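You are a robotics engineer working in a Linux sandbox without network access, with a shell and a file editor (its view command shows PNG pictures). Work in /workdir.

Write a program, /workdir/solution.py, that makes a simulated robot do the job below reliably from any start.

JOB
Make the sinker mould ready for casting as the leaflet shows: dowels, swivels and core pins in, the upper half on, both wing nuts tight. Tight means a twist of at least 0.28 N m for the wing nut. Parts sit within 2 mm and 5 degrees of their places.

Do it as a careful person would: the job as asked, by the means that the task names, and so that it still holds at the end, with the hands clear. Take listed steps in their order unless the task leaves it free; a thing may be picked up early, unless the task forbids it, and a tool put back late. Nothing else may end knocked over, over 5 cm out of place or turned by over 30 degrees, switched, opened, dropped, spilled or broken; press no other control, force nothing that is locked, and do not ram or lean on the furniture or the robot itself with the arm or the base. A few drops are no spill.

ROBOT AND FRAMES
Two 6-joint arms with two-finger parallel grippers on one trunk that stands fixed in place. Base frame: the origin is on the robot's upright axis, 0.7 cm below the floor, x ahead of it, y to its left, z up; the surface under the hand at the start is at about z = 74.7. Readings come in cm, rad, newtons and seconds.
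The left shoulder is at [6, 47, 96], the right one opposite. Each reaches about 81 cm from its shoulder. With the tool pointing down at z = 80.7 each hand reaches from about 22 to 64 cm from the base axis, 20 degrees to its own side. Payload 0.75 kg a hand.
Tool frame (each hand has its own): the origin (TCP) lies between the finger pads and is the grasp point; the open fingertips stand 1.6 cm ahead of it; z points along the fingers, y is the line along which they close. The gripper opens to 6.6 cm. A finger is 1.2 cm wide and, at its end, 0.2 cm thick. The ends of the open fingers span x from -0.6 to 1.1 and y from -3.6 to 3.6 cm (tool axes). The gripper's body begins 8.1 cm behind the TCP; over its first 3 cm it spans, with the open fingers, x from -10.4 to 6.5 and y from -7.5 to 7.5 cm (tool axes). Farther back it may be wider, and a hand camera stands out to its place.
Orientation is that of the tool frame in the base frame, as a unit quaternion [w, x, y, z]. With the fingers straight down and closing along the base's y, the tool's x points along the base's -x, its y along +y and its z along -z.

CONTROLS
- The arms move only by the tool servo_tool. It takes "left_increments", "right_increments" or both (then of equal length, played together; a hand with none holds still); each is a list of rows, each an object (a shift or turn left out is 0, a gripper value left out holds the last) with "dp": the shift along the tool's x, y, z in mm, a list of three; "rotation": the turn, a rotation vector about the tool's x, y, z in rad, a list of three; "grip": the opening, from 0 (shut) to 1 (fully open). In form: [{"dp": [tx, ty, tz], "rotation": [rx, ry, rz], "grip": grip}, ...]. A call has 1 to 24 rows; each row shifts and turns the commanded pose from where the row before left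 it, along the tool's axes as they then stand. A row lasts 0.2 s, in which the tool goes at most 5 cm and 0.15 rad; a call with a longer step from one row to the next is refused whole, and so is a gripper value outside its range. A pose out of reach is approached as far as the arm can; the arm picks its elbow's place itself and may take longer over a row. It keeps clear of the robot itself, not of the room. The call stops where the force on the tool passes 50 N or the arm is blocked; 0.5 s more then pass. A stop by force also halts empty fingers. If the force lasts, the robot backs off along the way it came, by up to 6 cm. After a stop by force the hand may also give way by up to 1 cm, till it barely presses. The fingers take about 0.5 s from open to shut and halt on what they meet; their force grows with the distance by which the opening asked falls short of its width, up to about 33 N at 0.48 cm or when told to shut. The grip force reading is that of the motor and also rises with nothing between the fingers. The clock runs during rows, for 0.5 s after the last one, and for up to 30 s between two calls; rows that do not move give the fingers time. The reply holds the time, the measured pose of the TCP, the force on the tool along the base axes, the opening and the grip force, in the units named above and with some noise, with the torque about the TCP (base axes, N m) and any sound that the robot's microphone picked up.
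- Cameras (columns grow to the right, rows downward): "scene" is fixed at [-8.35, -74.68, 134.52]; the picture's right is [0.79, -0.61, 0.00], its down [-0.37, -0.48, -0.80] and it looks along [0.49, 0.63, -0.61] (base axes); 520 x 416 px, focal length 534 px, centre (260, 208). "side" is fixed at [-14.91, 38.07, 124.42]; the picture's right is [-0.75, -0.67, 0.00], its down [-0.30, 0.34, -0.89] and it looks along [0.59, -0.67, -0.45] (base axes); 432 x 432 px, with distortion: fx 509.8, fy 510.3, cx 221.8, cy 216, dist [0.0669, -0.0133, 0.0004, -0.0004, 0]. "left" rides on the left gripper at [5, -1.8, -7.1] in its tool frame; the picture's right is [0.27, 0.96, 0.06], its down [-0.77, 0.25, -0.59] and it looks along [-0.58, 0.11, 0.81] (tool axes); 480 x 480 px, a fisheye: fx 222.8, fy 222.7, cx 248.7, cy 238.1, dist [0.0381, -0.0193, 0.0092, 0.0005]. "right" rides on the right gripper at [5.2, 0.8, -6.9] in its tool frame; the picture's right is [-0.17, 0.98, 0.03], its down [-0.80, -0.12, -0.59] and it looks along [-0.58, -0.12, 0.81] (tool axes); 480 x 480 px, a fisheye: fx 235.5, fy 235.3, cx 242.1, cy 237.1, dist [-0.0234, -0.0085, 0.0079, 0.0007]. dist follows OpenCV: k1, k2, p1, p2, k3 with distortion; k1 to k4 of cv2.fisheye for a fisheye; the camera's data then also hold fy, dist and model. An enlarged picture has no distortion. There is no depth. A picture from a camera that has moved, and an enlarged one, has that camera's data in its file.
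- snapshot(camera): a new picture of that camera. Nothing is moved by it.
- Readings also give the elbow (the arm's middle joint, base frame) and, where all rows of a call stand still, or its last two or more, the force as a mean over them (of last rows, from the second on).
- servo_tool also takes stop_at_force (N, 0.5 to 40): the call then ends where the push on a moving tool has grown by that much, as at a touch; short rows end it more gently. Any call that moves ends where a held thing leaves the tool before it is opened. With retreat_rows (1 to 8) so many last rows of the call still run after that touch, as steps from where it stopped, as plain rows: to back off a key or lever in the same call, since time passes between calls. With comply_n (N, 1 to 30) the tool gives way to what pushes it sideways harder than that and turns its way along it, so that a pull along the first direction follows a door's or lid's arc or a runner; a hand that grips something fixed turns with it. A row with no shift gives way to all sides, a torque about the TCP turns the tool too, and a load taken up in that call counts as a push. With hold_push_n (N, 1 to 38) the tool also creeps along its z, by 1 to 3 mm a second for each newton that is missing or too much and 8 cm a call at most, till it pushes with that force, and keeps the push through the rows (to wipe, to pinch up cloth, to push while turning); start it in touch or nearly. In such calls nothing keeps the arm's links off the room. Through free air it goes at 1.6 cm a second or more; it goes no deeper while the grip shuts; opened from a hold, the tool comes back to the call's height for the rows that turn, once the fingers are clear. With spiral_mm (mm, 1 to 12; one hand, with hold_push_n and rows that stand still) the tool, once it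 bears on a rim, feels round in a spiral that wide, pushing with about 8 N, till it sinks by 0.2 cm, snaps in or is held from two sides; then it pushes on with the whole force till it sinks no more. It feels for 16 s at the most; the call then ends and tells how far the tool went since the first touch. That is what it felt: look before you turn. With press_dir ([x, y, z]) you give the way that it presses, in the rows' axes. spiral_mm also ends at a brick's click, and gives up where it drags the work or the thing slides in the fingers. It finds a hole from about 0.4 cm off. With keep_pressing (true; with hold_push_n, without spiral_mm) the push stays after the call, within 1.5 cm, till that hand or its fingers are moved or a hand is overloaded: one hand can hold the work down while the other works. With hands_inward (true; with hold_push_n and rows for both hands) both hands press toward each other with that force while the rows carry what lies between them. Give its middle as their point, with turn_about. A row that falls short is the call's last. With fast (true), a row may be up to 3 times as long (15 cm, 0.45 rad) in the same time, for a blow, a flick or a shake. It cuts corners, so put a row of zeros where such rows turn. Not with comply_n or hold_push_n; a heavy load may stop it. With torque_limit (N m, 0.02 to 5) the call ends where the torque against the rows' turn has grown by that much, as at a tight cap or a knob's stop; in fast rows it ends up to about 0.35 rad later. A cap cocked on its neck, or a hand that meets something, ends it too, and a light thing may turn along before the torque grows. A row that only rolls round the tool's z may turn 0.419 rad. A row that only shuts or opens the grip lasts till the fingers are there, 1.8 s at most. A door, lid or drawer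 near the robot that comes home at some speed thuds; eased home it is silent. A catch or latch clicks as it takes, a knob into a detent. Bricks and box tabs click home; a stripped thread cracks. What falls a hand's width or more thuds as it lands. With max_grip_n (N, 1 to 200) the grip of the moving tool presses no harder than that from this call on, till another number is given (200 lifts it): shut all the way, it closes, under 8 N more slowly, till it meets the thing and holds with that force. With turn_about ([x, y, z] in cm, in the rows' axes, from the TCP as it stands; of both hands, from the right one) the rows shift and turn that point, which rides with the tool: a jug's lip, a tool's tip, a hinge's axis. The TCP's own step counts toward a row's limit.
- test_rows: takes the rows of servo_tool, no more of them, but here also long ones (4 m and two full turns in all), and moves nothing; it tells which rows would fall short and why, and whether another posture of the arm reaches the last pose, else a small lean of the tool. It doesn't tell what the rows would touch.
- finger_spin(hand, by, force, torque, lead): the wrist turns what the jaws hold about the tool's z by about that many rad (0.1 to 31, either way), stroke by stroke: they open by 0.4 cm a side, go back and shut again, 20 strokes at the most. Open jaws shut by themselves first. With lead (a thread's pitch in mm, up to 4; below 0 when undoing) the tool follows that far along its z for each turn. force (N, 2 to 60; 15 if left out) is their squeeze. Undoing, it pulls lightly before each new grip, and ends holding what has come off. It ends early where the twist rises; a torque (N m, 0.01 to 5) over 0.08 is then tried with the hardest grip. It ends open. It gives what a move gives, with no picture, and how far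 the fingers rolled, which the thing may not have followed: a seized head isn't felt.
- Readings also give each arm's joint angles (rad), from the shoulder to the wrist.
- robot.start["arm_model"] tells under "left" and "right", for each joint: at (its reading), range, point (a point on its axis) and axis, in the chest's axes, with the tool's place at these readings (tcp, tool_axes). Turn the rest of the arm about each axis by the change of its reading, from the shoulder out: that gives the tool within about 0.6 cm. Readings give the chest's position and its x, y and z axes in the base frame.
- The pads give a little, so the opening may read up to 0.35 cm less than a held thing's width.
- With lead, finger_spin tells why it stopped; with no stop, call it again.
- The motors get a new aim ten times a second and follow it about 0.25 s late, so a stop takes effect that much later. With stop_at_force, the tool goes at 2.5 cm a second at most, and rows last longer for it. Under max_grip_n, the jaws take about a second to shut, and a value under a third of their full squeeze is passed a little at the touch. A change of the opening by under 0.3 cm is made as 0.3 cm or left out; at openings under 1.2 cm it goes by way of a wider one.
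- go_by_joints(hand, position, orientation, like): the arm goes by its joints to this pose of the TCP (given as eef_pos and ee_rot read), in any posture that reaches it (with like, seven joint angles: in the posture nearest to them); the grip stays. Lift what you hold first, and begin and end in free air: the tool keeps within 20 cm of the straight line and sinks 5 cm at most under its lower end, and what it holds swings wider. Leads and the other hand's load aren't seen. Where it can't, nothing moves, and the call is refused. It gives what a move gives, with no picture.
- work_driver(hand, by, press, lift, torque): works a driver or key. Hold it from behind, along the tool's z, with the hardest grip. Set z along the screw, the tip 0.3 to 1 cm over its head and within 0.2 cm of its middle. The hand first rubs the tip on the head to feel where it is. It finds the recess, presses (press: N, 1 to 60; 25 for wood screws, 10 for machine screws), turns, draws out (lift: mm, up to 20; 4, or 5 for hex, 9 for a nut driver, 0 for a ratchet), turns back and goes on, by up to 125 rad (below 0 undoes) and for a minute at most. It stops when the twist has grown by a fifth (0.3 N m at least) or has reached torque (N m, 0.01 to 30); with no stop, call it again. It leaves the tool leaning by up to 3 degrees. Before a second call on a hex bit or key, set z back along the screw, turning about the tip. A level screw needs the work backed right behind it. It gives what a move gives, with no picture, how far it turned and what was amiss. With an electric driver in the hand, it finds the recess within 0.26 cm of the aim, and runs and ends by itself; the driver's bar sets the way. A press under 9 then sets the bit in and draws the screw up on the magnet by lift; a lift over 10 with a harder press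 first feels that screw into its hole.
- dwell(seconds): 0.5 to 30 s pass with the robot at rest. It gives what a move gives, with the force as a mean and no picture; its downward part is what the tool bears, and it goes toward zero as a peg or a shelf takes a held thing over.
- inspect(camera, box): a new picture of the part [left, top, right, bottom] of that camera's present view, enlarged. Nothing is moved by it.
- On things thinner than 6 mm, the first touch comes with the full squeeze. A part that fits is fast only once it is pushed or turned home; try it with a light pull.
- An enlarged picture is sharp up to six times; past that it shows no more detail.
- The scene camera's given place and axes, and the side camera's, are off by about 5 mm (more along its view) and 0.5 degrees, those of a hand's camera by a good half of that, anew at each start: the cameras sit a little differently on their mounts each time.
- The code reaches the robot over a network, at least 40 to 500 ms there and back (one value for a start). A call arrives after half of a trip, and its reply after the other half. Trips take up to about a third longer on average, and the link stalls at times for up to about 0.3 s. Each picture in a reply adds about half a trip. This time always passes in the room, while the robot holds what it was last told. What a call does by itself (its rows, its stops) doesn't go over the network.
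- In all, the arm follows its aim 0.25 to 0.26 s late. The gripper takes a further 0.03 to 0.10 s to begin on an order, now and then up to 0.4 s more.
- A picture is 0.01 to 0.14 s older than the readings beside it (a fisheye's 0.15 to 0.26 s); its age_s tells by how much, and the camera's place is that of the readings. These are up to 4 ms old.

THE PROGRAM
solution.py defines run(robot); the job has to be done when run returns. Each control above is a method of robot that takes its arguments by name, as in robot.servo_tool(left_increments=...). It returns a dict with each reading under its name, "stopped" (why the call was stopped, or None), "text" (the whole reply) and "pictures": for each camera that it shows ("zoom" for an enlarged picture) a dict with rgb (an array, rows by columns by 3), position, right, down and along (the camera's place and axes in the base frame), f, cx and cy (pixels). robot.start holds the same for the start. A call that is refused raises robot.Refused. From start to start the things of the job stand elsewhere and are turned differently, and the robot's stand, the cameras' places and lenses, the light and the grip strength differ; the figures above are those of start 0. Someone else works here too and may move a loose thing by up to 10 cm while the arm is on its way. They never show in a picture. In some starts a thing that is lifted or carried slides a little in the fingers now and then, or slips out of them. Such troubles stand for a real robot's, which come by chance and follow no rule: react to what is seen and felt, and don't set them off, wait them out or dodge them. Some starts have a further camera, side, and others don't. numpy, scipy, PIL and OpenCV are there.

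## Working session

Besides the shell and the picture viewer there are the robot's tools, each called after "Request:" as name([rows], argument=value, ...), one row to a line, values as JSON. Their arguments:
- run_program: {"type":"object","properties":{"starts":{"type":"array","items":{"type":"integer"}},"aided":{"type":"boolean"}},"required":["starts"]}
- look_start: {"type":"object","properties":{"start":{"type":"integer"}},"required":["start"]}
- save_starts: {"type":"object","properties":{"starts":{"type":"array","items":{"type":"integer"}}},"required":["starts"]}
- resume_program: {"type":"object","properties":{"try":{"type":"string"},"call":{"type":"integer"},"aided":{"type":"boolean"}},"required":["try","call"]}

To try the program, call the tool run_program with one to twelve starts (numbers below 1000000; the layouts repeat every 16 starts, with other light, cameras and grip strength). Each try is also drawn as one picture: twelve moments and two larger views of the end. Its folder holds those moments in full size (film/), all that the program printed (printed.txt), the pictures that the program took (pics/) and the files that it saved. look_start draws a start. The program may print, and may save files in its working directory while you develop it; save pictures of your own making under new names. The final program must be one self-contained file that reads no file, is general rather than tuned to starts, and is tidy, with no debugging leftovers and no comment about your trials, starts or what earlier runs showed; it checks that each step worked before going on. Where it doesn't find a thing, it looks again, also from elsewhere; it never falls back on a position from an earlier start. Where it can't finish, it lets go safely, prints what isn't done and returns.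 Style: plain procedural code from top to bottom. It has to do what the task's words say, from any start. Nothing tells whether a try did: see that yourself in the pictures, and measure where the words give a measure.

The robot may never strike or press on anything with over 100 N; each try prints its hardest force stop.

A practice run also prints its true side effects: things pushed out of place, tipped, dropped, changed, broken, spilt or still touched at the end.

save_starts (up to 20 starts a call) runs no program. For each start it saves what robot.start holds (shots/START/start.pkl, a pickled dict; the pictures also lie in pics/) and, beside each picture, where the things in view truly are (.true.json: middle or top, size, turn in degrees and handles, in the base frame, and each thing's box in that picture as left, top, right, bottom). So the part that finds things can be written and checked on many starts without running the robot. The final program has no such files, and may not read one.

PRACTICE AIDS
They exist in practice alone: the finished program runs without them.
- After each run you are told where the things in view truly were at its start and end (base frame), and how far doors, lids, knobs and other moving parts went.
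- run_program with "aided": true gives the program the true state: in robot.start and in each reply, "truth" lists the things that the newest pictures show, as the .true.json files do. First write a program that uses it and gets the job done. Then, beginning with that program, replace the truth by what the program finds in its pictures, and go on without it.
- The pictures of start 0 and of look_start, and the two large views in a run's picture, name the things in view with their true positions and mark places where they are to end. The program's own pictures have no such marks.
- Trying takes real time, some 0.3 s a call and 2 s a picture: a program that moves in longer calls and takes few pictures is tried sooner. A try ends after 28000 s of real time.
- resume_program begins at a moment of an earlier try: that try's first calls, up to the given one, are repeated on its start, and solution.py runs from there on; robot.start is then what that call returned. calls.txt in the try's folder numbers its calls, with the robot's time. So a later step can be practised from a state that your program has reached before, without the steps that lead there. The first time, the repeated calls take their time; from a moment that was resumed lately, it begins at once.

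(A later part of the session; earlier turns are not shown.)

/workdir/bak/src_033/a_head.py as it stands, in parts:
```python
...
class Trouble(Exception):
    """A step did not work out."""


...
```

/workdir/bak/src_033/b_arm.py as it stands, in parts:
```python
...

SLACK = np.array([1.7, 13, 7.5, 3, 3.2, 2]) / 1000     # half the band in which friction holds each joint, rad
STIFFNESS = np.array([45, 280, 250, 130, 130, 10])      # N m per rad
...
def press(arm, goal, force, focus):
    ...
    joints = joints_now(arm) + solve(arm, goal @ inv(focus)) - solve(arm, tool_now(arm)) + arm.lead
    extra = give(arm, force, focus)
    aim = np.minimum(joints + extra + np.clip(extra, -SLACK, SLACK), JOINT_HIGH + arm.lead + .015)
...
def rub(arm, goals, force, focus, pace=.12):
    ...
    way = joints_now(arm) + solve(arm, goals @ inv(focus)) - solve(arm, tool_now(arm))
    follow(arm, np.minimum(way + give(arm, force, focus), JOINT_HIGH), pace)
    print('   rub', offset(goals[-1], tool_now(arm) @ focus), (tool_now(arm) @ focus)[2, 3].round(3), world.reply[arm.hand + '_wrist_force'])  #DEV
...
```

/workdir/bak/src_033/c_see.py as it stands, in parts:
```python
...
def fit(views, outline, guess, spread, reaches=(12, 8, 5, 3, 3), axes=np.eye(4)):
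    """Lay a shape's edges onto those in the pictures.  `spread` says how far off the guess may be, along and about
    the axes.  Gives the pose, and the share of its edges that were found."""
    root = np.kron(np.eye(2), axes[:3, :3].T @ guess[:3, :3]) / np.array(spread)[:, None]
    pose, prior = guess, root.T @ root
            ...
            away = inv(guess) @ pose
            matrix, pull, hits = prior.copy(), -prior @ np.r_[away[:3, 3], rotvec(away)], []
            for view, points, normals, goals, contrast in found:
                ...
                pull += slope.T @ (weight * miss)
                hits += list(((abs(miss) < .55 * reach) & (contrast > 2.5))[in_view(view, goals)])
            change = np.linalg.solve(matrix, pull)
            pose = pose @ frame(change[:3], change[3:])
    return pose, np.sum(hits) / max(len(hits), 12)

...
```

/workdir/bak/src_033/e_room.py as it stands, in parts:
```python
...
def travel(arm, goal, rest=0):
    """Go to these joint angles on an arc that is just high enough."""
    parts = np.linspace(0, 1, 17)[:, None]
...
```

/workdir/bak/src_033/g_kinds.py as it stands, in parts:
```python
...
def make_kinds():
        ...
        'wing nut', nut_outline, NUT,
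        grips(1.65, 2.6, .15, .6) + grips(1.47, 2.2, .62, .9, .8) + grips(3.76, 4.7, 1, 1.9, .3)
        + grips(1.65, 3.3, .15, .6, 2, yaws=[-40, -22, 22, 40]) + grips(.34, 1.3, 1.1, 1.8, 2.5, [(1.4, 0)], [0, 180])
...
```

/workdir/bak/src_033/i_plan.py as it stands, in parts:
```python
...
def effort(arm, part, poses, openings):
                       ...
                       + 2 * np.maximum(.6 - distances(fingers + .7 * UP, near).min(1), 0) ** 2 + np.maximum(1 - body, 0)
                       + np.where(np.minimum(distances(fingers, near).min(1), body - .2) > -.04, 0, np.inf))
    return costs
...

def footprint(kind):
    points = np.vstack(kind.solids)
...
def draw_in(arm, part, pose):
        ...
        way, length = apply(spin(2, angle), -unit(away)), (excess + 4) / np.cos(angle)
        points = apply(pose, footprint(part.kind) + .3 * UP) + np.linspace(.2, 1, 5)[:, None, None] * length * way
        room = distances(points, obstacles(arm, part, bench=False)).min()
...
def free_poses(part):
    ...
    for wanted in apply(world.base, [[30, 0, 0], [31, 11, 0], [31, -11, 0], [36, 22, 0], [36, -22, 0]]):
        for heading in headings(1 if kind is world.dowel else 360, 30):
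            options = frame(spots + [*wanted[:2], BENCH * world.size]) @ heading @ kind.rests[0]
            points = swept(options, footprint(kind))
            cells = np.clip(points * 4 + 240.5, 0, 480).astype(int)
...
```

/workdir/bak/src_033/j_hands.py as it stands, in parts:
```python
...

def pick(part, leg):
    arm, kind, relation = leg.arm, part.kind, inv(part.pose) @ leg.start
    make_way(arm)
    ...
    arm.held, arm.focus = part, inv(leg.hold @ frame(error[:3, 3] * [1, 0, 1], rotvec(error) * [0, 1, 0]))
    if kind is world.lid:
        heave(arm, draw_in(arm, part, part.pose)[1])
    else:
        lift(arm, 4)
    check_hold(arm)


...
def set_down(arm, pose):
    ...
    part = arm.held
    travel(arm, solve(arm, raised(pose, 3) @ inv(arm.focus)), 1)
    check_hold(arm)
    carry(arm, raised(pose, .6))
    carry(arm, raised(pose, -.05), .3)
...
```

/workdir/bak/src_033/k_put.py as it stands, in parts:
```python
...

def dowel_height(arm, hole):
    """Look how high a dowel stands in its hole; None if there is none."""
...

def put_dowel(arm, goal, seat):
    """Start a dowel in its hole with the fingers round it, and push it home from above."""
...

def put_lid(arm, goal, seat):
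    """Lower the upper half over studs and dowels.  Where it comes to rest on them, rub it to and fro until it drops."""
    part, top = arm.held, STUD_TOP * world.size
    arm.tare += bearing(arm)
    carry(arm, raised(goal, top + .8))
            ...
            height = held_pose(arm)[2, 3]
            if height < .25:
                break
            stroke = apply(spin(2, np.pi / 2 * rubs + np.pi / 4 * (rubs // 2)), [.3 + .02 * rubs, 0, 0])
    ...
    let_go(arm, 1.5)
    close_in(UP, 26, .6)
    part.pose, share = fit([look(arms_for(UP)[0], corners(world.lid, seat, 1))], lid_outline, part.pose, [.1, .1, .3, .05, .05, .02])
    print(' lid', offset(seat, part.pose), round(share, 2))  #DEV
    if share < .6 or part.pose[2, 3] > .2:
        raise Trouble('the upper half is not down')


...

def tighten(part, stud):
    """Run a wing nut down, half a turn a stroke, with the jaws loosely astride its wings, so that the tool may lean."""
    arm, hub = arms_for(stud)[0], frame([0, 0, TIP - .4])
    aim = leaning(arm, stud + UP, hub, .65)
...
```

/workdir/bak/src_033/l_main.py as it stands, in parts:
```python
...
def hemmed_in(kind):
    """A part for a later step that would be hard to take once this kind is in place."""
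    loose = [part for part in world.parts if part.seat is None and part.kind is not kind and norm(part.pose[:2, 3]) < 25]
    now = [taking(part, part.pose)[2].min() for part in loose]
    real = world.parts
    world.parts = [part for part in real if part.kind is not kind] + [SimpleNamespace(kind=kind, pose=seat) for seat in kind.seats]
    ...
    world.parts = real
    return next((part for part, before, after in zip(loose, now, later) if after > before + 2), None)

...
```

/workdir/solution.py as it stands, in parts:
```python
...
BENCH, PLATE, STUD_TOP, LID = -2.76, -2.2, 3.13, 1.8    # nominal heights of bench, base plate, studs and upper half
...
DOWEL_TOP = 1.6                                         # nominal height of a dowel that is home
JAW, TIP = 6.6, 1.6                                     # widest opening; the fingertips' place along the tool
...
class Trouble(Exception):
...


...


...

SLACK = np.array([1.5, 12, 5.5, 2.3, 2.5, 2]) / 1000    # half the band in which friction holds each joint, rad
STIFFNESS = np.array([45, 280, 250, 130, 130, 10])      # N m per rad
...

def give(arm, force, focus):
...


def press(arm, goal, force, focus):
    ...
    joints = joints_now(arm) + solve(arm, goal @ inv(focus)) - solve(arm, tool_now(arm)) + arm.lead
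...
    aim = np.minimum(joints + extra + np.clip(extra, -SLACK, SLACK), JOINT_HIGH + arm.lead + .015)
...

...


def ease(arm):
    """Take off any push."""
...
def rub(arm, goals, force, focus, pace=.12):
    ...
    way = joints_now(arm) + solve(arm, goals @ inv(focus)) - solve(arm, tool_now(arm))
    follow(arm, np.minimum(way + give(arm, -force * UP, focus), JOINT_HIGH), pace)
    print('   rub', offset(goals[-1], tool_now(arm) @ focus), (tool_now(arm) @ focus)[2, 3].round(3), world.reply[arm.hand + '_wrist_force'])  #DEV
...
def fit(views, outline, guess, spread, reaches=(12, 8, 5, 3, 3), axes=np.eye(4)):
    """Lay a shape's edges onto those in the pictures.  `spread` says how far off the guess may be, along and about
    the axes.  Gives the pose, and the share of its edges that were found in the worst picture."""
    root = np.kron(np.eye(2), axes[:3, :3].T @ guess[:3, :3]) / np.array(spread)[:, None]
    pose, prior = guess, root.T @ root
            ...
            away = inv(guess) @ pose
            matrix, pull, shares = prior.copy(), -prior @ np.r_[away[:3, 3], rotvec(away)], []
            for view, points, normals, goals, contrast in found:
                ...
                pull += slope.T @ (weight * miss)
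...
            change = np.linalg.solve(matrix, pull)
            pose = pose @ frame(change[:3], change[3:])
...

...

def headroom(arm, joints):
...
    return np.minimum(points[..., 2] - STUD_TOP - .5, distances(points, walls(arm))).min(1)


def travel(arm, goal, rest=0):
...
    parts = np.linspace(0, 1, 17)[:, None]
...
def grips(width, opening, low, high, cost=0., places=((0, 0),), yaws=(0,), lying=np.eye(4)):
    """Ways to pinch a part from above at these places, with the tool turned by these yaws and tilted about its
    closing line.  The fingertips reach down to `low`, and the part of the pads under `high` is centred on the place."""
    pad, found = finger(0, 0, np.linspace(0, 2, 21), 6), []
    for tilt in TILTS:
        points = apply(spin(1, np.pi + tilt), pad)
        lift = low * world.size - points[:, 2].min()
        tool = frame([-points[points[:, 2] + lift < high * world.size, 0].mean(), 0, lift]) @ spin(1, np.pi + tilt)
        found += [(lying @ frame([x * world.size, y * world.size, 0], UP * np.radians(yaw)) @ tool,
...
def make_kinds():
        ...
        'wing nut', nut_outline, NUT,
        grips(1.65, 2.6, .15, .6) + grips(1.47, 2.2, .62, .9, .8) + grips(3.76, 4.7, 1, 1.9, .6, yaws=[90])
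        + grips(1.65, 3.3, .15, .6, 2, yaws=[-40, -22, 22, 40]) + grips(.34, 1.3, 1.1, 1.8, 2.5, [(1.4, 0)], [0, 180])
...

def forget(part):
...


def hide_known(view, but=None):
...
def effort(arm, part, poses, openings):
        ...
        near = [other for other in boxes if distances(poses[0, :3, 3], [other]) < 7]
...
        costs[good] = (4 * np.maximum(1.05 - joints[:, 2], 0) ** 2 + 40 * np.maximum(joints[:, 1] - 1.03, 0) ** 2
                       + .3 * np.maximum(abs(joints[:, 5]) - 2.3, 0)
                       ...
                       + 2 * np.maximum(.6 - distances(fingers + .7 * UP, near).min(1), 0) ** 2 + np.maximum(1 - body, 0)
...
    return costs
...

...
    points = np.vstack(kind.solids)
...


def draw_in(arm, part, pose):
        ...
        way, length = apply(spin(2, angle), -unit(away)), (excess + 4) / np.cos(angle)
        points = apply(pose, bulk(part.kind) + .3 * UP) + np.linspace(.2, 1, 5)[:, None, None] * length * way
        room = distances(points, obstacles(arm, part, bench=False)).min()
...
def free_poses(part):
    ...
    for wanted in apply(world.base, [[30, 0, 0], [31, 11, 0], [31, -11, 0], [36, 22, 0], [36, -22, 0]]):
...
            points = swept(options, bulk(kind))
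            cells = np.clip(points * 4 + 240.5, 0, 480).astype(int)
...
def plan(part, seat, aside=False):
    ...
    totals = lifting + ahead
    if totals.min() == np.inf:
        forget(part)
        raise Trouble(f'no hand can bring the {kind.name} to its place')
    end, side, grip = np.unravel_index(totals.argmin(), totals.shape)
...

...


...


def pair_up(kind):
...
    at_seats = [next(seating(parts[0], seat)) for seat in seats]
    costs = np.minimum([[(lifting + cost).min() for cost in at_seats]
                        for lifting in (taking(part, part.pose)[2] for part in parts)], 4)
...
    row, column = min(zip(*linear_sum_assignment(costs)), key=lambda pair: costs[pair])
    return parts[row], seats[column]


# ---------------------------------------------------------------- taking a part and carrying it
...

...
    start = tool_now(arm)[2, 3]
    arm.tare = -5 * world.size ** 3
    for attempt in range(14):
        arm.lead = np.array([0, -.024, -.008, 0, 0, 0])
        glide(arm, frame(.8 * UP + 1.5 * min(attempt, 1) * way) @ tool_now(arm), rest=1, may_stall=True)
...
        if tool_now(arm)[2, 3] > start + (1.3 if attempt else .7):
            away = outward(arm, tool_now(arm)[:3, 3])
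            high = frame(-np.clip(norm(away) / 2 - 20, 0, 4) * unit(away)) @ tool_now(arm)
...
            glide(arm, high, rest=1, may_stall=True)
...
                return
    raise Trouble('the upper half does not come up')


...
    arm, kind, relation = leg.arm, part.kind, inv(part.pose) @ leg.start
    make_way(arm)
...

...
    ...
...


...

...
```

View /workdir/tmp/a.png

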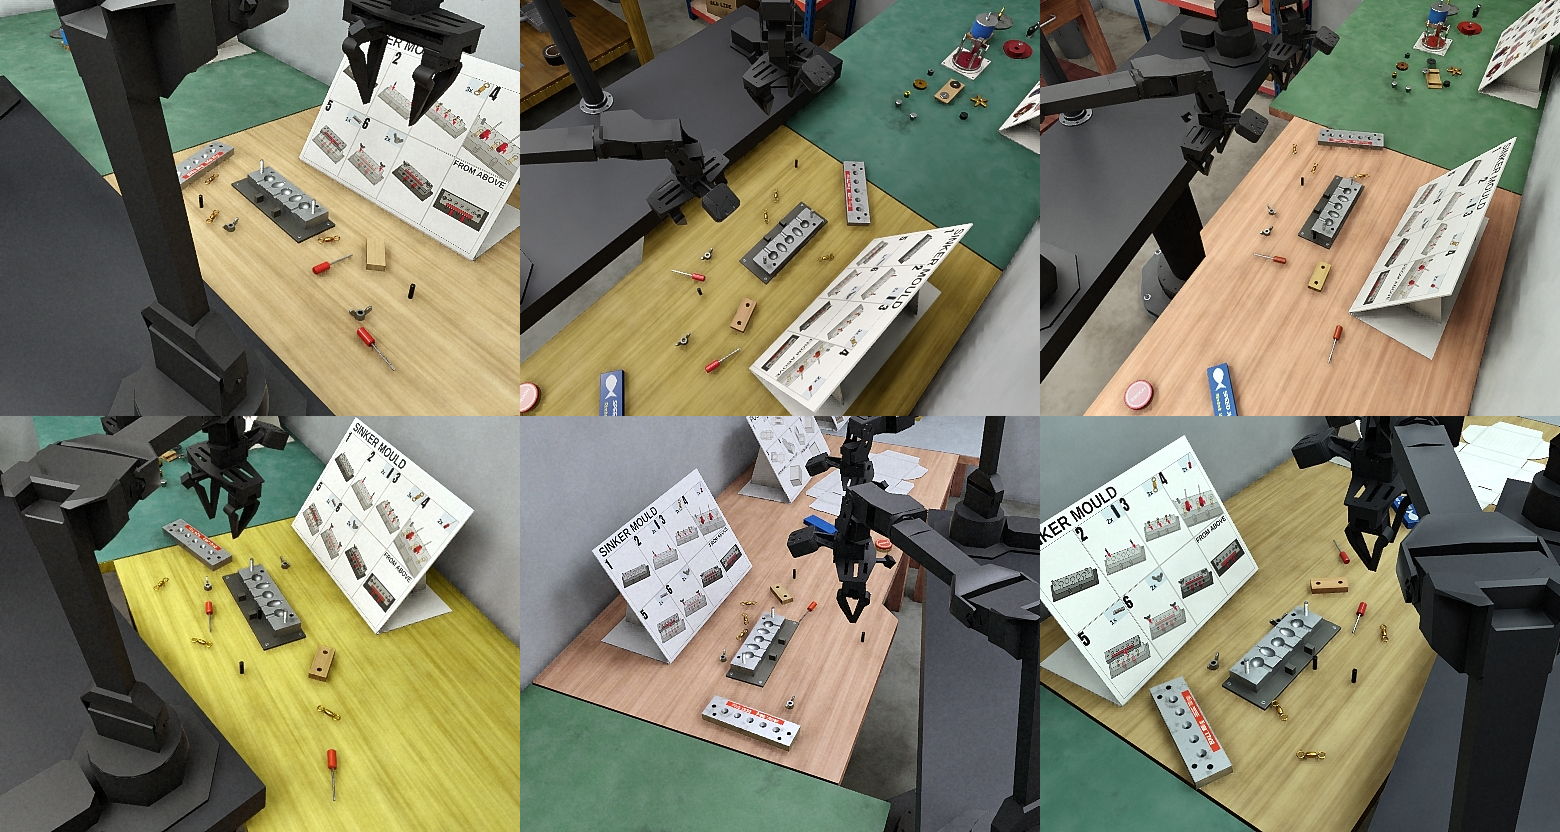

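```bash
cd /workdir && cp -r src bak/src_033 && cat > e1.py <<'EOF'
from ed import *
sub("SLACK = np.array([1.7, 13, 7.5, 3, 3.2, 2]) / 1000     #","SLACK = np.array([1.5, 12, 5.5, 2.3, 2.5, 2]) / 1000    #")
fn('give','''
def give(arm, force, focus):
    """How far the joints have to be commanded on for `focus` to push with this force (or forces)."""
    return force @ jacobian(arm, focus)[:3] / 100 / STIFFNESS
''')
sub("extra = give(arm, force, focus)","extra = give(arm, -force * UP, focus)")
sub("way + give(arm, force, focus)","way + give(arm, -force * UP, focus)")
sub('''def ease(arm):''','''def sway(arm, force, focus):
    """Add a level push to and fro to the one that is on, so that what is pressed does not wedge."""
    pushes = np.outer(force * np.sin(np.linspace(0, 2 * np.pi, 25)[1:]), unit(outward(arm, tool_now(arm)[:3, 3])))
    play(arm, arm.aim + give(arm, pushes, focus), may_stall=True)
    print('   sway', (tool_now(arm) @ focus)[:3, 3], world.reply[arm.hand + '_wrist_force'])  #DEV


def ease(arm):''')

# vision: a fit is as good as its worst picture
sub("matrix, pull, hits = prior.copy()","matrix, pull, shares = prior.copy()")
sub("""                hits += list(((abs(miss) < .55 * reach) & (contrast > 2.5))[in_view(view, goals)])
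""","""                hits = ((abs(miss) < .55 * reach) & (contrast > 2.5))[in_view(view, goals)]
                shares.append(hits.sum() / max(len(hits), 12))
""")
sub("    return pose, np.sum(hits) / max(len(hits), 12)","    return pose, min(shares)")
sub("Gives the pose, and the share of its edges that were found.\"\"\"\n    root","Gives the pose, and the share of its edges that were found in the worst picture.\"\"\"\n    root")

fn('headroom','''
def headroom(arm, joints):
    """How far the open hand stays from all that is on the bench, for each set of joint angles."""
    points = swept(tool_at(arm, joints), hand(JAW))
    return np.minimum(points[..., 2] - STUD_TOP - .5, distances(points, walls(arm))).min(1)
''')
sub('"""Go to these joint angles on an arc that is just high enough."""','"""Take the empty hand to these joint angles, on an arc that is just high enough."""')

# kinds and planner
sub("grips(3.76, 4.7, 1, 1.9, .3)","grips(3.76, 4.7, 1, 1.9, .6, yaws=[90])")
fn('forget','''
def forget(part):
    world.parts, world.last_seen = [other for other in world.parts if other is not part], part.pose[:3, 3]
''')
sub("""        for heading in headings(1 if kind is world.dowel else 360, 30):
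            options = frame(spots + [*wanted[:2], BENCH * world.size]) @ heading @ kind.rests[0]
""","""        for rest in kind.rests[0], *headings(360, 30) @ kind.rests[-1]:
            options = frame(spots + [*wanted[:2], BENCH * world.size]) @ rest
""")
fn('footprint','''
def bulk(kind):
    """Points all through the box round a part."""
    points = np.vstack(kind.solids)
    return grid(*(np.linspace(low, high, 2 + int(high - low)) for low, high in zip(points.min(0), points.max(0))))
''')
sub("footprint(part.kind) + .3 * UP","bulk(part.kind) + .3 * UP")
sub("footprint(kind))","bulk(kind))")
sub("""        costs[good] = (4 *""","""        overlap = np.maximum(-.04 - distances(fingers, near).min(1), 0)
        costs[good] = (4 *""")
sub("""                       + np.where(np.minimum(distances(fingers, near).min(1), body - .2) > -.04, 0, np.inf))""",
"""                       + 8 * (overlap > 0) + 20 * overlap + np.where((overlap < .25) & (body > .16), 0, np.inf))""")
sub("""    if totals.min() == np.inf:
""","""    if totals.min() == np.inf:
        forget(part)
""")
fn('pair_up','''
def loose(kind):
    return [part for part in world.parts if part.kind is kind and part.seat is None]


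def empty_seats(kind):
    return [seat for seat in kind.seats if not any(part.seat is seat for part in world.parts)]


def pair_up(kind):
    """The loose part and the empty seat to do next, such that the others are left easy too.  A part that lies on the
    mould comes first."""
    parts, seats = [part for part in loose(kind) if floor(part.pose[:3, 3]) > BENCH * world.size] or loose(kind), empty_seats(kind)
    at_seats = [next(seating(parts[0], seat)) for seat in seats]
    costs = np.minimum([[(lifting + cost).min() for cost in at_seats]
                        for lifting in (taking(part, part.pose)[2] for part in parts)], 4)
    costs += np.minimum(np.min(at_seats, axis=(1, 2)), 9) / 100
    row, column = min(zip(*linear_sum_assignment(costs)), key=lambda pair: costs[pair])
    return parts[row], seats[column]
''')

# carrying
fn('heave','''
def heave(arm, way, height):
    """Raise the upper half until the tool is this high.  The stretched arm can hold and lower it but not lift it, so it
    is drawn nearer until it comes up."""
    start = tool_now(arm)[2, 3]
    arm.tare = -5 * world.size ** 3
    for attempt in range(14):
        arm.lead = np.array([0, -.024, -.008, 0, 0, 0])
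        glide(arm, frame(.8 * UP + 1.5 * min(attempt, 1) * way) @ tool_now(arm), rest=1, may_stall=True)
        print('  heave', tool_now(arm)[2, 3] - start, height - start, arm.aim - joints_now(arm))  #DEV
        if tool_now(arm)[2, 3] > start + (1.3 if attempt else .7):
            away = outward(arm, tool_now(arm)[:3, 3])
            high = frame(-np.clip(norm(away) / 2 - 20, 0, 4) * unit(away)) @ tool_now(arm)
            high[2, 3] = height
            glide(arm, high, rest=1, may_stall=True)
            if tool_now(arm)[2, 3] > .3 * start + .7 * height:
                return
    raise Trouble('the upper half does not come up')
''')
sub("""    if kind is world.lid:
        heave(arm, draw_in(arm, part, part.pose)[1])
    else:
        lift(arm, 4)
    check_hold(arm)
""","")
sub("def pick(part, leg):\n",'def grasp(part, leg):\n    """Look at a part from close by and shut the fingers on it."""\n')
sub('''def let_go(arm, wider):''','''def way_over(arm, pose):
    """Tool poses that take the held part to this pose, no higher than need be over what is on the bench.  For the
    heavy upper half, no stretch of the way is uphill."""
    heavy, heights = arm.held.kind is world.lid, np.arange(20, -5, -.5)
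    poses = tool_at(arm, np.linspace(joints_now(arm), solve(arm, pose @ inv(arm.focus)), 33))
    points = swept(poses, np.r_[hand(gap_now(arm), (0, 1.5, 3, 6)), apply(arm.focus, bulk(arm.held.kind))[::1 + heavy]])
    boxes = obstacles(arm, arm.held) + [box(np.eye(4), [-99, -99, -9], [99, 99, (BENCH + CLUTTER) * world.size])]
    room = distances(points[:, None] + (heights - poses[:, 2, 3:])[..., None, None] * UP, boxes).min(2)
    needed = heights[np.argmax(room < 1.2 + 1.3 * heavy, axis=1)] + .5
    needed[[0, -1]] = poses[[0, -1], 2, 3]
    apart = norm(poses[:, None, :2, 3] - poses[:, :2, 3], axis=2)
    needed = (needed - .6 * np.maximum(apart - 1.5, 0)).max(1)
    poses[:, 2, 3] = np.maximum.accumulate(needed[::-1])[::-1] if heavy else needed
    return np.r_[poses, [pose @ inv(arm.focus)]]


def convey(arm, pose):
    """Lift the held part, take it to this pose and look that it is still there."""
    part = arm.held
    if part.kind is world.lid:
        heave(arm, draw_in(arm, part, part.pose)[1], way_over(arm, pose)[0, 2, 3] + 1)
    else:
        lift(arm, 3)
    check_hold(arm)
    way = np.clip(solve(arm, way_over(arm, pose)), JOINT_LOW - .1, JOINT_HIGH + .05)
    print(' convey', tool_at(arm, way)[::3, 2, 3].round(1))  #DEV
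    arm.aim, arm.lead = arm.aim - arm.lead, np.zeros(6)
    if follow(arm, way, 2, 1):
        raise Trouble(f'the {part.kind.name} has met something')
    check_hold(arm)


def let_go(arm, wider):''')
sub("""    travel(arm, solve(arm, raised(pose, 3) @ inv(arm.focus)), 1)
    check_hold(arm)
""","""    convey(arm, raised(pose, 3))
""")
sub("DOWEL_TOP = 1.6  ","CLUTTER = 1.5                                           # how high other things on the bench are taken to be\nDOWEL_TOP = 1.6  ")

# putting
fn('feel_in','''
def feel_in(arm, goal, end, depth, force):
    """Sink the held part's `end` into a hole or onto a stud, to this depth or force.  Where it lands on the rim, lift
    it and try a little aside."""
    for aside in np.r_[np.zeros((2, 3)), ring(np.zeros(3), .13)[::4], ring(np.zeros(3), .22)[1::3]]:
        aim, focus = frame(aside) @ goal, arm.focus @ end
        glide(arm, raised(aim, .6) @ inv(focus))
        settle(arm, raised(aim, .3), .07, .2, .02, .1, focus)
        glide(arm, raised(aim, -.1) @ inv(focus), .4)
        settle(arm, raised(aim, -.1), .07, .15, .03, .1, focus, 4)
        for _ in range(10):
            step = raised(at_height(aim, tool_now(arm) @ focus), -.2)
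            sunk = goal[2, 3] - press(arm, step, np.clip(bearing(arm) - 3, 2, force), focus)[2, 3]
            if sunk > depth or bearing(arm) > (force if sunk > .14 else 8):
                break
        if sunk > .24:
            return
        ease(arm)
        lift(arm, 1.5)
        check_hold(arm)
    raise Trouble(f'the {arm.held.kind.name} does not go in')
''')
fn('push_down','''
def push_down(arm, top):
    """Push a dowel down with the shut fingertips until it sinks no more, unless they slide off it."""
    tip = frame([.5, 0, TIP])
    aim = leaning(arm, top, tip, .82)
    arm.opening = 0
    travel(arm, solve(arm, raised(aim, 1.5) @ inv(tip)))
    glide(arm, raised(aim, .6) @ inv(tip))
    settle(arm, raised(aim, .5), .09, .25, .03, .1, tip)
    glide(arm, raised(aim, -.1) @ inv(tip), .4)
    force = 8
    for _ in range(12):
        before = tool_now(arm) @ tip
        now = press(arm, raised(at_height(aim, before), -.05), force, tip)
        if norm(offset(now, aim)[:2]) > .5 or not 1.1 < now[2, 3] < top[2] + .6:
            break
        if bearing(arm) > 30:
            sway(arm, 7, tip)
            if bearing(arm) > 37 and (tool_now(arm) @ tip)[2, 3] > before[2, 3] - .04:
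                break
        force = min(force + np.clip(.6 * (41 - bearing(arm)), -2, 12), 46)
    ease(arm)
    lift(arm, 3)
''')
fn('side_view','''
def side_view(arm, points, slanted):
    """A picture of these points, taken along the mould and placed by the mould itself."""
    any(go_look(arm, points.mean(0), distance, slanted, True) for distance in (19, 25, 32))
    mould, view = mould_here(arm), look(arm, points)
    view.pose = inv(mould) @ view.pose
    world.robot.note(view=view.n, pose=view.pose, size=world.size, hand=arm.hand, by='side')  #DEV
    return view
''')
fn('dowel_height','''
def put_dowel(arm, goal):
    """Start a dowel in its hole with the fingers round it."""
    feel_in(arm, goal, frame(-UP * 1.5 * world.size * np.sign(goal[2, 2])), .9, 20)
    ease(arm)
    let_go(arm, 1)


def dowel_top(arm, hole):
    """Look from above and from the side where the top of a dowel stands over its hole; None if there is none."""
    views = [side_view(arm, grid([-1, 1], [-1, 1], [0, 3]) + hole, slanted) for slanted in (.1, .8)]
    middle = spot(views[0], dowel_top_outline, [frame(hole + .5 * UP)], .45, .05, [.2, .2, .01, .01, .01, .01])[0][:3, 3]
    pose, share = max((fit(views, dowel_top_outline, frame(cast(views[0], middle, height)), [.1, .1, .3, .01, .01, .01])
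                       for height in np.arange(0, 1.4, .12)), key=lambda found: found[1])
    print(' top', apply(pose, UP * 1.5 * world.size) - hole, round(share, 2), (pose[2, 3] / world.size + 1.5).round(2), tru(SimpleNamespace(kind=world.dowel), pose, views[1]))  #DEV
    return apply(pose, UP * 1.5 * world.size) if share > .45 else None
''')
import re
p='/workdir/src/k_put.py'; s=open(p).read()
a=s.index("def put_dowel(arm, goal, seat)"); b=s.index("def lay_in")
s=s[:a]+'''def drive_home(arm, part, seat):
    """Push a dowel that stands in its hole until it is seen to be home."""
    for attempt in range(6):
        top = dowel_top(arm, seat[:3, 3])
        if top is None:
            forget(part)
            break
        if attempt and top[2] < DOWEL_TOP * world.size + .09 + .02 * attempt:
            return True
        push_down(arm, top)
    raise Trouble('the dowel is not home')


'''+s[b:]
open(p,'w').write(s)
fn('lay_in','''
def lay_in(arm, goal):
    """Lay a swivel or a core pin into its groove, as deep as the fingers may go.  A pin comes down with its handle
    well in front of the mould's edge."""
    front = np.array([0, -1., 0]) * (arm.held.kind is world.pin)
    ahead, aim, boxes = frame(.33 * front) @ goal, frame(.06 * front) @ goal, obstacles(arm, arm.held)
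    for attempt in range(4):
        if attempt:
            ease(arm)
            lift(arm, 2.5)
            check_hold(arm)
        tips = apply(aim @ inv(arm.focus), hand(gap_now(arm) + .2, (0, .5, 1), 3))
        drop = next((height for height in np.arange(0, .5, .04) if distances(tips + UP * height, boxes).min() > .03), .5)
        carry(arm, raised(ahead, 1.1))
        settle(arm, raised(ahead, .85), .07, .15, .02, .012, arm.focus)
        carry(arm, raised(ahead, .6 * drop), .4)
        if settle(arm, raised(aim, .05 + drop), .07, .1, .03, .02, arm.focus):
            break
    print(' release', offset(goal, held_pose(arm)), drop)  #DEV
    let_go(arm, .7)
''')
sub("""        forget(part)
        return False
    aside""","""        forget(part)
        raise Trouble(f'the {kind.name} is not in its groove')
    aside""")
sub("def put_lid(arm, goal, seat):","def put_lid(arm, goal):")
sub("    part, top = arm.held, STUD_TOP * world.size\n","    top = STUD_TOP * world.size\n")
sub("            if height < .25:\n","            if height < .25 or height < .8 and rubs > 8:\n")
sub("""    close_in(UP, 26, .6)
    part.pose, share = fit([look(arms_for(UP)[0], corners(world.lid, seat, 1))], lid_outline, part.pose, [.1, .1, .3, .05, .05, .02])
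    print(' lid', offset(seat, part.pose), round(share, 2))  #DEV
    if share < .6 or part.pose[2, 3] > .2:
        raise Trouble('the upper half is not down')
""",'''

def closed(arm, part, seat):
    """Look whether the upper half is down on the lower one."""
    go_look(arm, UP, 26, .6)
    part.pose, share = fit([look(arm, corners(world.lid, seat, 1))], lid_outline, part.pose, [.1, .1, .3, .05, .05, .02])
    print(' lid', offset(seat, part.pose), round(share, 2))  #DEV
    if share < .6 or part.pose[2, 3] > .2:
        raise Trouble('the upper half is not down')
    return True
''')
fn('put_nut','''
def put_nut(arm, goal):
    """Set a wing nut on its stud and start it on the thread."""
    feel_in(arm, goal, np.eye(4), .45, 8)
    turn = at_height(goal, held_pose(arm)) @ spin(2, -np.linspace(0, 2 * FIRST_TURN, 17))
    efforts = effort(arm, arm.held, raised(turn, .4) @ inv(arm.focus), np.full(17, gap_now(arm) + .6))
    rub(arm, turn[:max(8, np.minimum.accumulate(efforts < 2).sum())], 2, arm.focus, 1)
    ease(arm)
    let_go(arm, 1)
''')
sub("def tighten(part, stud):","def tighten(arm, part, seat):")
sub("    arm, hub = arms_for(stud)[0], frame([0, 0, TIP - .4])","    stud, hub = seat[:3, 3], frame([0, 0, TIP - .4])")
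sub("""LID * world.size + .25:
            return
""","""LID * world.size + .25:
            return True
""")

# the job
fn('recover','''
def recover():
    """After a mishap: take off any push, put back what is still held and get the hands clear.  What is on the studs
    stays there."""
    for arm in world.arms:
        part, arm.held = arm.held, None
        if part or tool_now(arm)[2, 3] < 8:
            ease(arm)
            if part and gap_now(arm) < .05:
                part.pose = held_pose(arm)
                forget(part)
            elif part and part.kind in (world.lid, world.nut) and seat_under(part.kind, held_pose(arm)) is not None:
                part.pose = held_pose(arm)
            elif part:
                arm.held = part
                try:
                    set_down(arm, part.pose)
                except Trouble:
                    arm.held = None
            arm.tare = 0.
            set_jaws(arm, gap_now(arm) + 1)
            lift(arm, 4)
''')
sub("def recover():",'''def seat_under(kind, pose):
    """The empty seat at which a part with this pose is, if any."""
    return next((seat for seat in empty_seats(kind)
                 if norm(offset(seat, pose)[:2]) < .7 and pose[2, 3] < STUD_TOP * world.size), None)


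def recover():''')
sub("part.kind in (world.lid, world.nut)","part.kind.name in ('upper half', 'wing nut')")
fn('bring','''
def bring(part, seat, aside=False):
    """Take a part to its seat, or one leg of the way there."""
    kind, leg = part.kind, plan(part, seat, aside)
    arm, goal = leg.arm, leg.end @ inv(leg.hold)
    grasp(part, leg)
    if leg.final:
        goal, (height, put, _) = raised(goal, -kind.drop), STEPS[kind.name]
        convey(arm, raised(goal, height))
        put(arm, goal if kind is world.lid else mould_here(arm) @ goal)
    else:
        set_down(arm, goal)
''')
sub("# ---------------------------------------------------------------- the job\n\n","""# ---------------------------------------------------------------- the job

# For each kind: how high over its seat it is brought, how it is put in, and how it is finished and checked.
STEPS = {'dowel': (3.6, put_dowel, drive_home), 'swivel': (2.6, lay_in, sits), 'core pin': (3, lay_in, sits),
         'upper half': (6, put_lid, closed), 'wing nut': (2, put_nut, tighten)}


""")
sub("""    loose = [part for part in world.parts if part.seat is None and part.kind is not kind and norm(part.pose[:2, 3]) < 25]
    now = [taking(part, part.pose)[2].min() for part in loose]""","""    others = [part for part in world.parts if part.seat is None and part.kind is not kind and norm(part.pose[:2, 3]) < 25]
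    now = [taking(part, part.pose)[2].min() for part in others]""")
sub("for part in loose]\n    world.parts = real","for part in others]\n    world.parts = real")
sub("zip(loose, now, later)","zip(others, now, later)")
fn('fill','''
def advance(kind):
    """Do the next thing toward having all parts of this kind in place."""
    for part in loose(kind):
        seat = seat_under(kind, part.pose)
        if seat is not None and STEPS[kind.name][2](arms_for(seat[:3, 3])[0], part, seat):
            part.seat, part.pose = seat, part.pose if kind is world.nut else seat
            return
    for inner in (world.swivel, world.pin) if kind is world.lid else ():
        for part in world.parts:
            part.seat = None if part.kind is inner else part.seat
        fill(inner)
    if missing(kind):
        survey(world.last_seen, True)
    if not loose(kind):
        raise Stuck(f'a {kind.name} is nowhere to be seen')
    hemmed = hemmed_in(kind)
    if hemmed:
        bring(hemmed, hemmed.kind.seats[0], aside=True)
    else:
        bring(*pair_up(kind))


def fill(kind):
    """Put all parts of one kind in place."""
    for _ in range(10 + 6 * len(kind.seats)):
        if not empty_seats(kind):
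            return
        checkpoint(kind.name[:3])  #DEV
        try:
            advance(kind)
        except Trouble as trouble:
            print('TROUBLE', trouble)  #DEV
            recover()
    raise Stuck(f'not every {kind.name} is in place')
''')
sub('''    """A step did not work out."""
''','''    """A step did not work out, and may be tried again."""


class Stuck(Exception):
    """The job cannot go on."""
''')
sub("""    except Trouble as trouble:
        print('Not done:', trouble)""","""    except (Trouble, Stuck) as trouble:
        print('Not done:', trouble)""")
sub("""    if missing(kind):
        survey(world.last_seen, True)
    if not loose(kind):
        raise Stuck(f'a {kind.name} is nowhere to be seen')
    hemmed""","""    hemmed""")
sub('''place."""
    for part in loose(kind):''','''place."""
    if missing(kind):
        survey(world.last_seen, True)
    if not loose(kind):
        raise Stuck(f'no loose {kind.name} is to be seen')
    for part in loose(kind):''')
EOF
python3 e1.py && ./build.sh x0.py && python3 lint.py solution.py | grep -v "shadow\|unused local"; grep -n "def put_dowel" src/*.py; grep -n "pick(" src/*.py
```

```text
unused ['rep', 'restore', 'truth0']
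src/k_put.py:72:def put_dowel(arm, goal):
```

```bash
cd /workdir && cat > x7.py <<'EOF'

def run(robot):
    restore(robot)
    try:
        for kind in world.kinds:
            fill(kind)
        print('The mould is ready for casting.')
    except (Trouble, Stuck) as trouble:
        print('Not done:', trouble)
    for arm in world.arms:
        arm.opening = JAW
        park(arm)
EOF
./build.sh x7.py; ls runs/033_start0/*.pkl; sed -n 170,174p runs/033_start0/calls.txt | cut -c1-100
```

```text
runs/033_start0/ck_132_dow.pkl
runs/033_start0/ck_172_dow.pkl
runs/033_start0/ck_259_swi.pkl
runs/033_start0/ck_290_swi.pkl
runs/033_start0/ck_320_swi.pkl
runs/033_start0/ck_351_cor.pkl
runs/033_start0/ck_378_cor.pkl
runs/033_start0/ck_404_upp.pkl
runs/033_start0/ck_430_upp.pkl
runs/033_start0/ck_467_win.pkl
runs/033_start0/ck_566_win.pkl
runs/033_start0/ck_571_win.pkl
runs/033_start0/ck_60_cal.pkl
runs/033_start0/log.pkl
170 319.6 s servo_tool
171 319.6 s inspect
172 319.8 s inspect
173 326.1 s servo_tool
174 326.2 s inspect
```

Request:
resume_program(try="033_start0", call=172, aided=true)

```text
start 0: the simulator could not run this start; take another
```

```bash
cd /workdir && ./build.sh x0.py; ls runs | tail -3
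```

```text
033_start4
033_start5
033_start9
```

Request:
run_program(starts=[16,9,13,3], aided=true)

```text
start 16: the program ran to its end; ended at 1592 s after 927 calls; force stops 14, the hardest at 57 N; side effects: none; picture: runs/035_start16/film.png
truly, at the start (base frame, cm): upper mould half middle [39.0, 8.0, 75.5], turned 17.0 degrees; black dowel pin middle [32.4, -3.9, 76.1], turned -64.0 degrees; black dowel pin middle [45.1, -43.2, 76.1], turned -10.0 degrees; brass swivel middle [32.4, -8.0, 75.1], turned 121.0 degrees; brass swivel middle [39.0, 2.5, 75.1], turned -68.0 degrees; brass swivel middle [44.6, -25.8, 75.1], turned 66.0 degrees; red core pin middle [40.9, -30.7, 75.3], turned -97.0 degrees; red core pin middle [33.3, -47.1, 75.3], turned 170.0 degrees; wing nut middle [33.0, -12.7, 75.6], turned 6.0 degrees; wing nut middle [36.2, -41.1, 75.6], turned 156.0 degrees; dowel block middle [47.8, -33.5, 75.3], turned -137.0 degrees
truly, at the end (base frame, cm): upper mould half middle [45.9, -12.5, 78.1], turned -93.0 degrees; black dowel pin middle [47.3, -19.5, 77.4], turned 12.0 degrees; black dowel pin middle [48.0, -5.8, 77.4], turned 12.0 degrees; brass swivel middle [44.3, -7.0, 77.3], turned -95.0 degrees; brass swivel middle [43.7, -17.9, 77.3], turned -91.0 degrees; brass swivel middle [44.1, -12.5, 77.3], turned -91.0 degrees; red core pin middle [44.5, -9.7, 77.3], turned -93.0 degrees; red core pin middle [44.0, -15.2, 77.3], turned -92.0 degrees; wing nut middle [46.3, -4.5, 79.9], turned 46.0 degrees; wing nut middle [45.5, -20.5, 79.9], turned -111.0 degrees; silver thumb nut middle [42.3, 46.3, 75.6], turned -74.0 degrees; silver thumb nut middle [48.7, 45.4, 75.6], turned -74.0 degrees; dowel block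 middle [47.8, -33.5, 75.3], turned -137.0 degrees; red hook tin middle [36.9, -66.7, 75.5], turned -58.0 degrees; washer rest middle [51.9, 60.5, 75.3], turned -93.0 degrees; blue jig pack middle [48.3, -68.7, 75.5], turned -37.0 degrees
The mould is ready for casting.

start 9: the program ran to its end; ended at 1875 s after 1192 calls; force stops 0; side effects: none; picture: runs/035_start9/film.png
truly, at the start (base frame, cm): upper mould half middle [25.4, 33.2, 74.1], turned -58.0 degrees; black dowel pin middle [32.2, -9.0, 74.7], turned 55.0 degrees; black dowel pin middle [49.3, 17.4, 74.7], turned -126.0 degrees; brass swivel middle [51.2, 6.3, 73.6], turned 85.0 degrees; brass swivel middle [36.2, -16.1, 73.6], turned -139.0 degrees; brass swivel middle [36.7, -23.7, 73.6], turned 42.0 degrees; red core pin middle [25.4, 5.9, 73.9], turned -146.0 degrees; red core pin middle [29.2, -18.2, 73.9], turned -84.0 degrees; wing nut middle [23.8, -5.8, 74.2], turned -93.0 degrees; wing nut middle [55.5, -17.1, 74.2], turned 171.0 degrees; leaflet middle [65.8, 17.1, 86.5], turned -79.0 degrees; dowel block middle [47.7, -9.1, 73.9], turned -133.0 degrees
truly, at the end (base frame, cm): upper mould half middle [25.4, 33.2, 74.1], turned -58.0 degrees; black dowel pin middle [43.2, 3.9, 77.0], turned -6.0 degrees; black dowel pin middle [39.8, 17.8, 76.0], turned -79.0 degrees; brass swivel middle [51.2, 6.3, 73.6], turned 85.0 degrees; brass swivel middle [36.2, -16.1, 73.6], turned -139.0 degrees; brass swivel middle [36.7, -23.7, 73.6], turned 42.0 degrees; red core pin middle [25.4, 5.9, 73.9], turned -146.0 degrees; red core pin middle [29.2, -18.2, 73.9], turned -84.0 degrees; wing nut middle [23.8, -5.8, 74.2], turned -93.0 degrees; wing nut middle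 [55.5, -17.1, 74.2], turned 171.0 degrees; red hook tin middle [42.4, -48.9, 74.0], turned -106.0 degrees; silver thumb nut middle [24.0, 65.2, 74.2], turned -43.0 degrees; blue jig pack middle [55.8, -44.8, 74.1], turned 61.0 degrees; white postal box right front ear middle [48.0, -64.4, 73.4], turned to -0.0 degrees (shut 90.0, open 0.0); silver thumb nut middle [19.6, 65.3, 74.2], turned -102.0 degrees; white postal box right side middle [44.7, -74.7, 73.4], turned to 0.0 degrees (shut 90.0, open 0.0)
truly, parts that move: white postal box right front ear turns from 90 (shut) to 0 (open) degrees: -0 at the start, -0 to -0 on the way, -0 at the end; white postal box right side turns from 90 (shut) to 0 (open) degrees: 0 at the start, 0 to 0 on the way, 0 at the end; white postal box inner wall turns from 90 (shut) to 0 (open) degrees: 0 at the start, 0 to 0 on the way, 0 at the end; white postal box wall top turns from 90 (shut) to 0 (open) degrees: -0 at the start, -0 to -0 on the way, -0 at the end
Not done: no loose dowel is to be seen

start 13: the program ran to its end; ended at 7421 s after 4782 calls; force stops 13, the hardest at 58 N; side effects: none; picture: runs/035_start13/film.png
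truly, at the start (base frame, cm): upper mould half middle [24.0, 4.9, 74.8], turned 55.0 degrees; black dowel pin middle [31.6, 2.2, 75.4], turned -99.0 degrees; black dowel pin middle [33.8, -11.7, 75.4], turned 43.0 degrees; brass swivel middle [39.5, -16.7, 74.3], turned -137.0 degrees; brass swivel middle [50.9, 0.0, 74.3], turned 169.0 degrees; brass swivel middle [39.9, -24.1, 74.3], turned -103.0 degrees; red core pin middle [32.2, -32.8, 74.6], turned 21.0 degrees; red core pin middle [25.6, -5.9, 74.6], turned -80.0 degrees; wing nut middle [46.0, 7.9, 74.9], turned -133.0 degrees; wing nut middle [35.7, -18.1, 74.9], turned 93.0 degrees; dowel block middle [47.0, -16.2, 74.6], turned -39.0 degrees; leaflet middle [67.9, 7.0, 87.2], turned -88.0 degrees
truly, at the end (base frame, cm): upper mould half middle [40.5, 1.9, 77.5], turned -80.0 degrees; black dowel pin middle [41.1, 9.1, 76.7], turned -54.0 degrees; black dowel pin middle [43.5, -4.7, 76.7], turned 145.0 degrees; brass swivel middle [38.7, 1.6, 76.6], turned -80.0 degrees; brass swivel middle [37.6, 7.1, 76.6], turned 101.0 degrees; brass swivel middle [39.5, -3.9, 76.6], turned -79.0 degrees; red core pin middle [39.3, -1.1, 76.6], turned -80.0 degrees; red core pin middle [38.4, 4.4, 76.6], turned -80.0 degrees; wing nut middle [39.1, 10.0, 80.0], turned 74.0 degrees; wing nut middle [41.9, -6.1, 79.3], turned 85.0 degrees; red hook tin middle [35.3, -49.9, 74.8], turned -87.0 degrees; silver thumb nut middle [29.8, 57.0, 74.9], turned -67.0 degrees; silver thumb nut middle [23.7, 57.5, 74.9], turned -21.0 degrees; blue jig pack middle [48.0, -49.8, 74.7], turned 46.0 degrees; white postal box inner wall middle [49.3, -69.4, 74.1], turned to 0.0 degrees (shut 90.0, open 0.0); washer rest middle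 [29.9, 74.4, 74.6], turned -80.0 degrees
truly, parts that move: white postal box inner wall turns from 90 (shut) to 0 (open) degrees: 0 at the start, 0 to 0 on the way, 0 at the end; white postal box right front ear turns from 90 (shut) to 0 (open) degrees: -0 at the start, -0 to -0 on the way, -0 at the end; white postal box wall top turns from 90 (shut) to 0 (open) degrees: -0 at the start, -0 to -0 on the way, -0 at the end; white postal box front wall turns from 90 (shut) to 0 (open) degrees: -0 at the start, -0 to -0 on the way, -0 at the end
Not done: not every wing nut is in place

start 3: the program ran to its end; ended at 3878 s after 2018 calls; force stops 9, the hardest at 61 N; side effects: none; picture: runs/035_start3/film.png
truly, at the start (base frame, cm): upper mould half middle [52.2, 28.9, 74.5], turned 14.0 degrees; black dowel pin middle [54.2, -8.2, 75.6], turned -140.0 degrees; black dowel pin middle [44.9, 7.4, 75.1], turned -118.0 degrees; brass swivel middle [46.0, 14.1, 74.0], turned 4.0 degrees; brass swivel middle [37.8, 19.4, 74.0], turned -158.0 degrees; brass swivel middle [59.4, 16.4, 74.0], turned 116.0 degrees; red core pin middle [46.0, -17.4, 74.3], turned 97.0 degrees; red core pin middle [67.1, -31.4, 74.3], turned -178.0 degrees; wing nut middle [40.9, -4.4, 74.6], turned 148.0 degrees; wing nut middle [42.4, -10.8, 74.6], turned 57.0 degrees; dowel block middle [58.9, -17.6, 74.3], turned -92.0 degrees
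truly, at the end (base frame, cm): upper mould half middle [56.8, 1.9, 77.2], turned -97.0 degrees; black dowel pin middle [59.5, 8.9, 76.4], turned -51.0 degrees; brass swivel middle [55.5, 7.8, 76.3], turned 84.0 degrees; brass swivel middle [55.0, 2.2, 76.3], turned 84.0 degrees; brass swivel middle [54.3, -3.5, 76.3], turned -96.0 degrees; red core pin middle [54.9, 5.0, 76.3], turned -97.0 degrees; red core pin middle [54.7, -0.7, 76.3], turned -97.0 degrees; wing nut middle [59.7, 9.3, 79.1], turned -26.0 degrees; wing nut middle [55.8, -6.3, 79.1], turned -34.0 degrees; red hook tin middle [35.1, -54.5, 74.4], turned -110.0 degrees; blue jig pack middle [50.0, -48.6, 74.4], turned -51.0 degrees; white postal box inner wall middle [45.2, -64.5, 73.7], turned to -0.0 degrees (shut 90.0, open 0.0); white postal box right front ear middle [33.0, -69.9, 73.7], turned to -0.0 degrees (shut 90.0, open 0.0); white postal box wall top middle [44.9, -67.6, 73.7], turned to -0.0 degrees (shut 90.0, open 0.0); white postal box front wall middle [44.5, -70.8, 73.7], turned to -0.0 degrees (shut 90.0, open 0.0); silver thumb nut middle [63.2, 59.3, 74.5], turned -41.0 degrees
truly, parts that move: white postal box inner wall turns from 90 (shut) to 0 (open) degrees: -0 at the start, -0 to -0 on the way, -0 at the end; white postal box right front ear turns from 90 (shut) to 0 (open) degrees: -0 at the start, -0 to -0 on the way, -0 at the end; white postal box wall top turns from 90 (shut) to 0 (open) degrees: -0 at the start, -0 to -0 on the way, -0 at the end; white postal box front wall turns from 90 (shut) to 0 (open) degrees: -0 at the start, -0 to -0 on the way, -0 at the end; white postal box left front ear turns from 90 (shut) to 0 (open) degrees: -0 at the start, -0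 to -0 on the way, -0 at the end
Not done: no loose wing nut is to be seen
```

```bash
cd /workdir; cat > ov.sh <<'EOF'
#!/bin/bash
# overview of a try
for r in "$@"; do echo "== $r"; grep -E "PLAN|TROUBLE|^\[[0-9]+\] real|Not done|Traceback" runs/${r/\//_start}/out.txt | sed -E 's/ \[.*//; s/PLAN //; s/stopped in row [0-9]+ //; s/; the commanded.*//' | cut -c1-70 | awk '{k=$0; sub(/^\[[0-9]+\]/,"",k); if(k==p){c++}else{if(c)printf "(x%d) ",c+1; c=0; printf "%s | ",$0}; p=k}END{if(c)printf "(x%d)",c+1; print ""}' | cut -c1-${W:-2500}; done
EOF
chmod +x ov.sh; ./ov.sh 035/16 035/9 035/13 035/3
```

```text
== 035/16
[132] dowel right 0.0 final 0.73 | [304] dowel right 0.16 final 0.73 | [385] swivel right 0.0 final 0.82 | [418] swivel right 0.01 final 0.82 | [454] swivel right 0.09 final 0.82 | [480] core pin right 0.0 final 1.32 | (x2) [564] upper half left 1.38 relay 5.27 | [605] upper half right 0.0 final 5.27 | [607] TROUBLE the upper half is not where it was | [629] upper half right 0.0 final 5.27 | [669] wing nut right 0.0 final 1.55 | [785] wing nut right 0.06 final 1.55 | [927] real 1181 cpu 111 | 
== 035/9
[138] dowel left 0.0 final 0.75 | [338] TROUBLE the dowel does not go in | [351] dowel left 0.0 final 0.75 | [455] TROUBLE the dowel is not home | [566] dowel left 0.1 final 0.75 | [633] TROUBLE the dowel is not home | (x2) [818] dowel left 0.03 final 0.75 | [820] TROUBLE the dowel is not where it was | [909] dowel left 0.07 final 0.75 | [911] TROUBLE the dowel is not where it was | [1002] dowel left 0.07 final 0.75 | [1004] TROUBLE the dowel is not where it was | [1191] Not done: no loose dowel is to be seen | [1192] real 1269 cpu 101 | 
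== 035/13
[129] dowel left 0.0 final 0.75 | [202] dowel right 0.01 final 0.75 | [321] swivel right 0.01 final 0.84 | [372] swivel right 0.04 final 0.84 | [398] swivel right 0.34 final 0.84 | [431] core pin left 0.0 final 1.35 | [459] core pin right 0.0 final 1.35 | [506] upper half left 0.43 final 5.39 | [517] TROUBLE the upper half sits badly in the fingers | [541] upper half left 0.43 final 5.39 | [544] TROUBLE the upper half is not where it was | [569] upper half left 0.01 final 5.39 | [600] wing nut right 0.0 final 1.59 | [737] wing nut left 0.0 final 1.59 | [983] TROUBLE the wing nut does not come tight | (x19) [4781] Not done: not every wing nut is in place | [4782] real 5250 cpu 165 | 
== 035/3
[151] dowel right 0.36 final 0.77 | [347] TROUBLE the dowel does not go in | [366] dowel left 0.32 final 0.77 | [422] dowel right 0.36 final 0.77 | [426] TROUBLE the dowel is not where it was | [441] dowel right 4.61 relay 0.77 | [445] TROUBLE the dowel is not where it was | [460] dowel right 4.61 relay 0.77 | [494] dowel left 2.31 final 0.77 | [516] TROUBLE the fingers missed the dowel | [527] dowel left 3.81 final 0.77 | [549] TROUBLE the fingers missed the dowel | [560] dowel right 4.61 relay 0.77 | [590] dowel left 2.31 final 0.77 | [667] swivel left 0.2 final 0.86 | [694] swivel left 0.47 final 0.86 | [727] swivel left 2.19 relay 0.86 | [748] swivel right 0.53 final 0.86 | [771] TROUBLE the fingers missed the swivel | [774] swivel right 0.57 final 0.86 | [808] swivel right 16.63 relay 4.32 | [824] TROUBLE the fingers missed the swivel | [839] swivel right 17.87 relay 4.32 | [861] swivel right 0.53 final 0.86 | [881] TROUBLE the fingers missed the swivel | [885] swivel right 0.55 final 0.86 | [911] core pin right 0.89 final 1.38 | [923] TROUBLE the fingers missed the core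 pin | [926] core pin right 0.9 final 1.38 | [991] core pin right 1.35 relay 1.38 | [1013] core pin left 0.05 final 1.38 | [1070] upper half left 5.23 relay 5.51 | [1119] upper half right 4.36 relay 5.51 | [1169] upper half right 3.03 final 5.51 | [1205] wing nut left 0.24 final 1.62 | [1495] TROUBLE the wing nut is not on its stud | [1622] wing nut right 0.65 final 1.62 | [2017] Not done: no loose wing nut is to be seen | [2018] real 2570 cpu 246 | 
```

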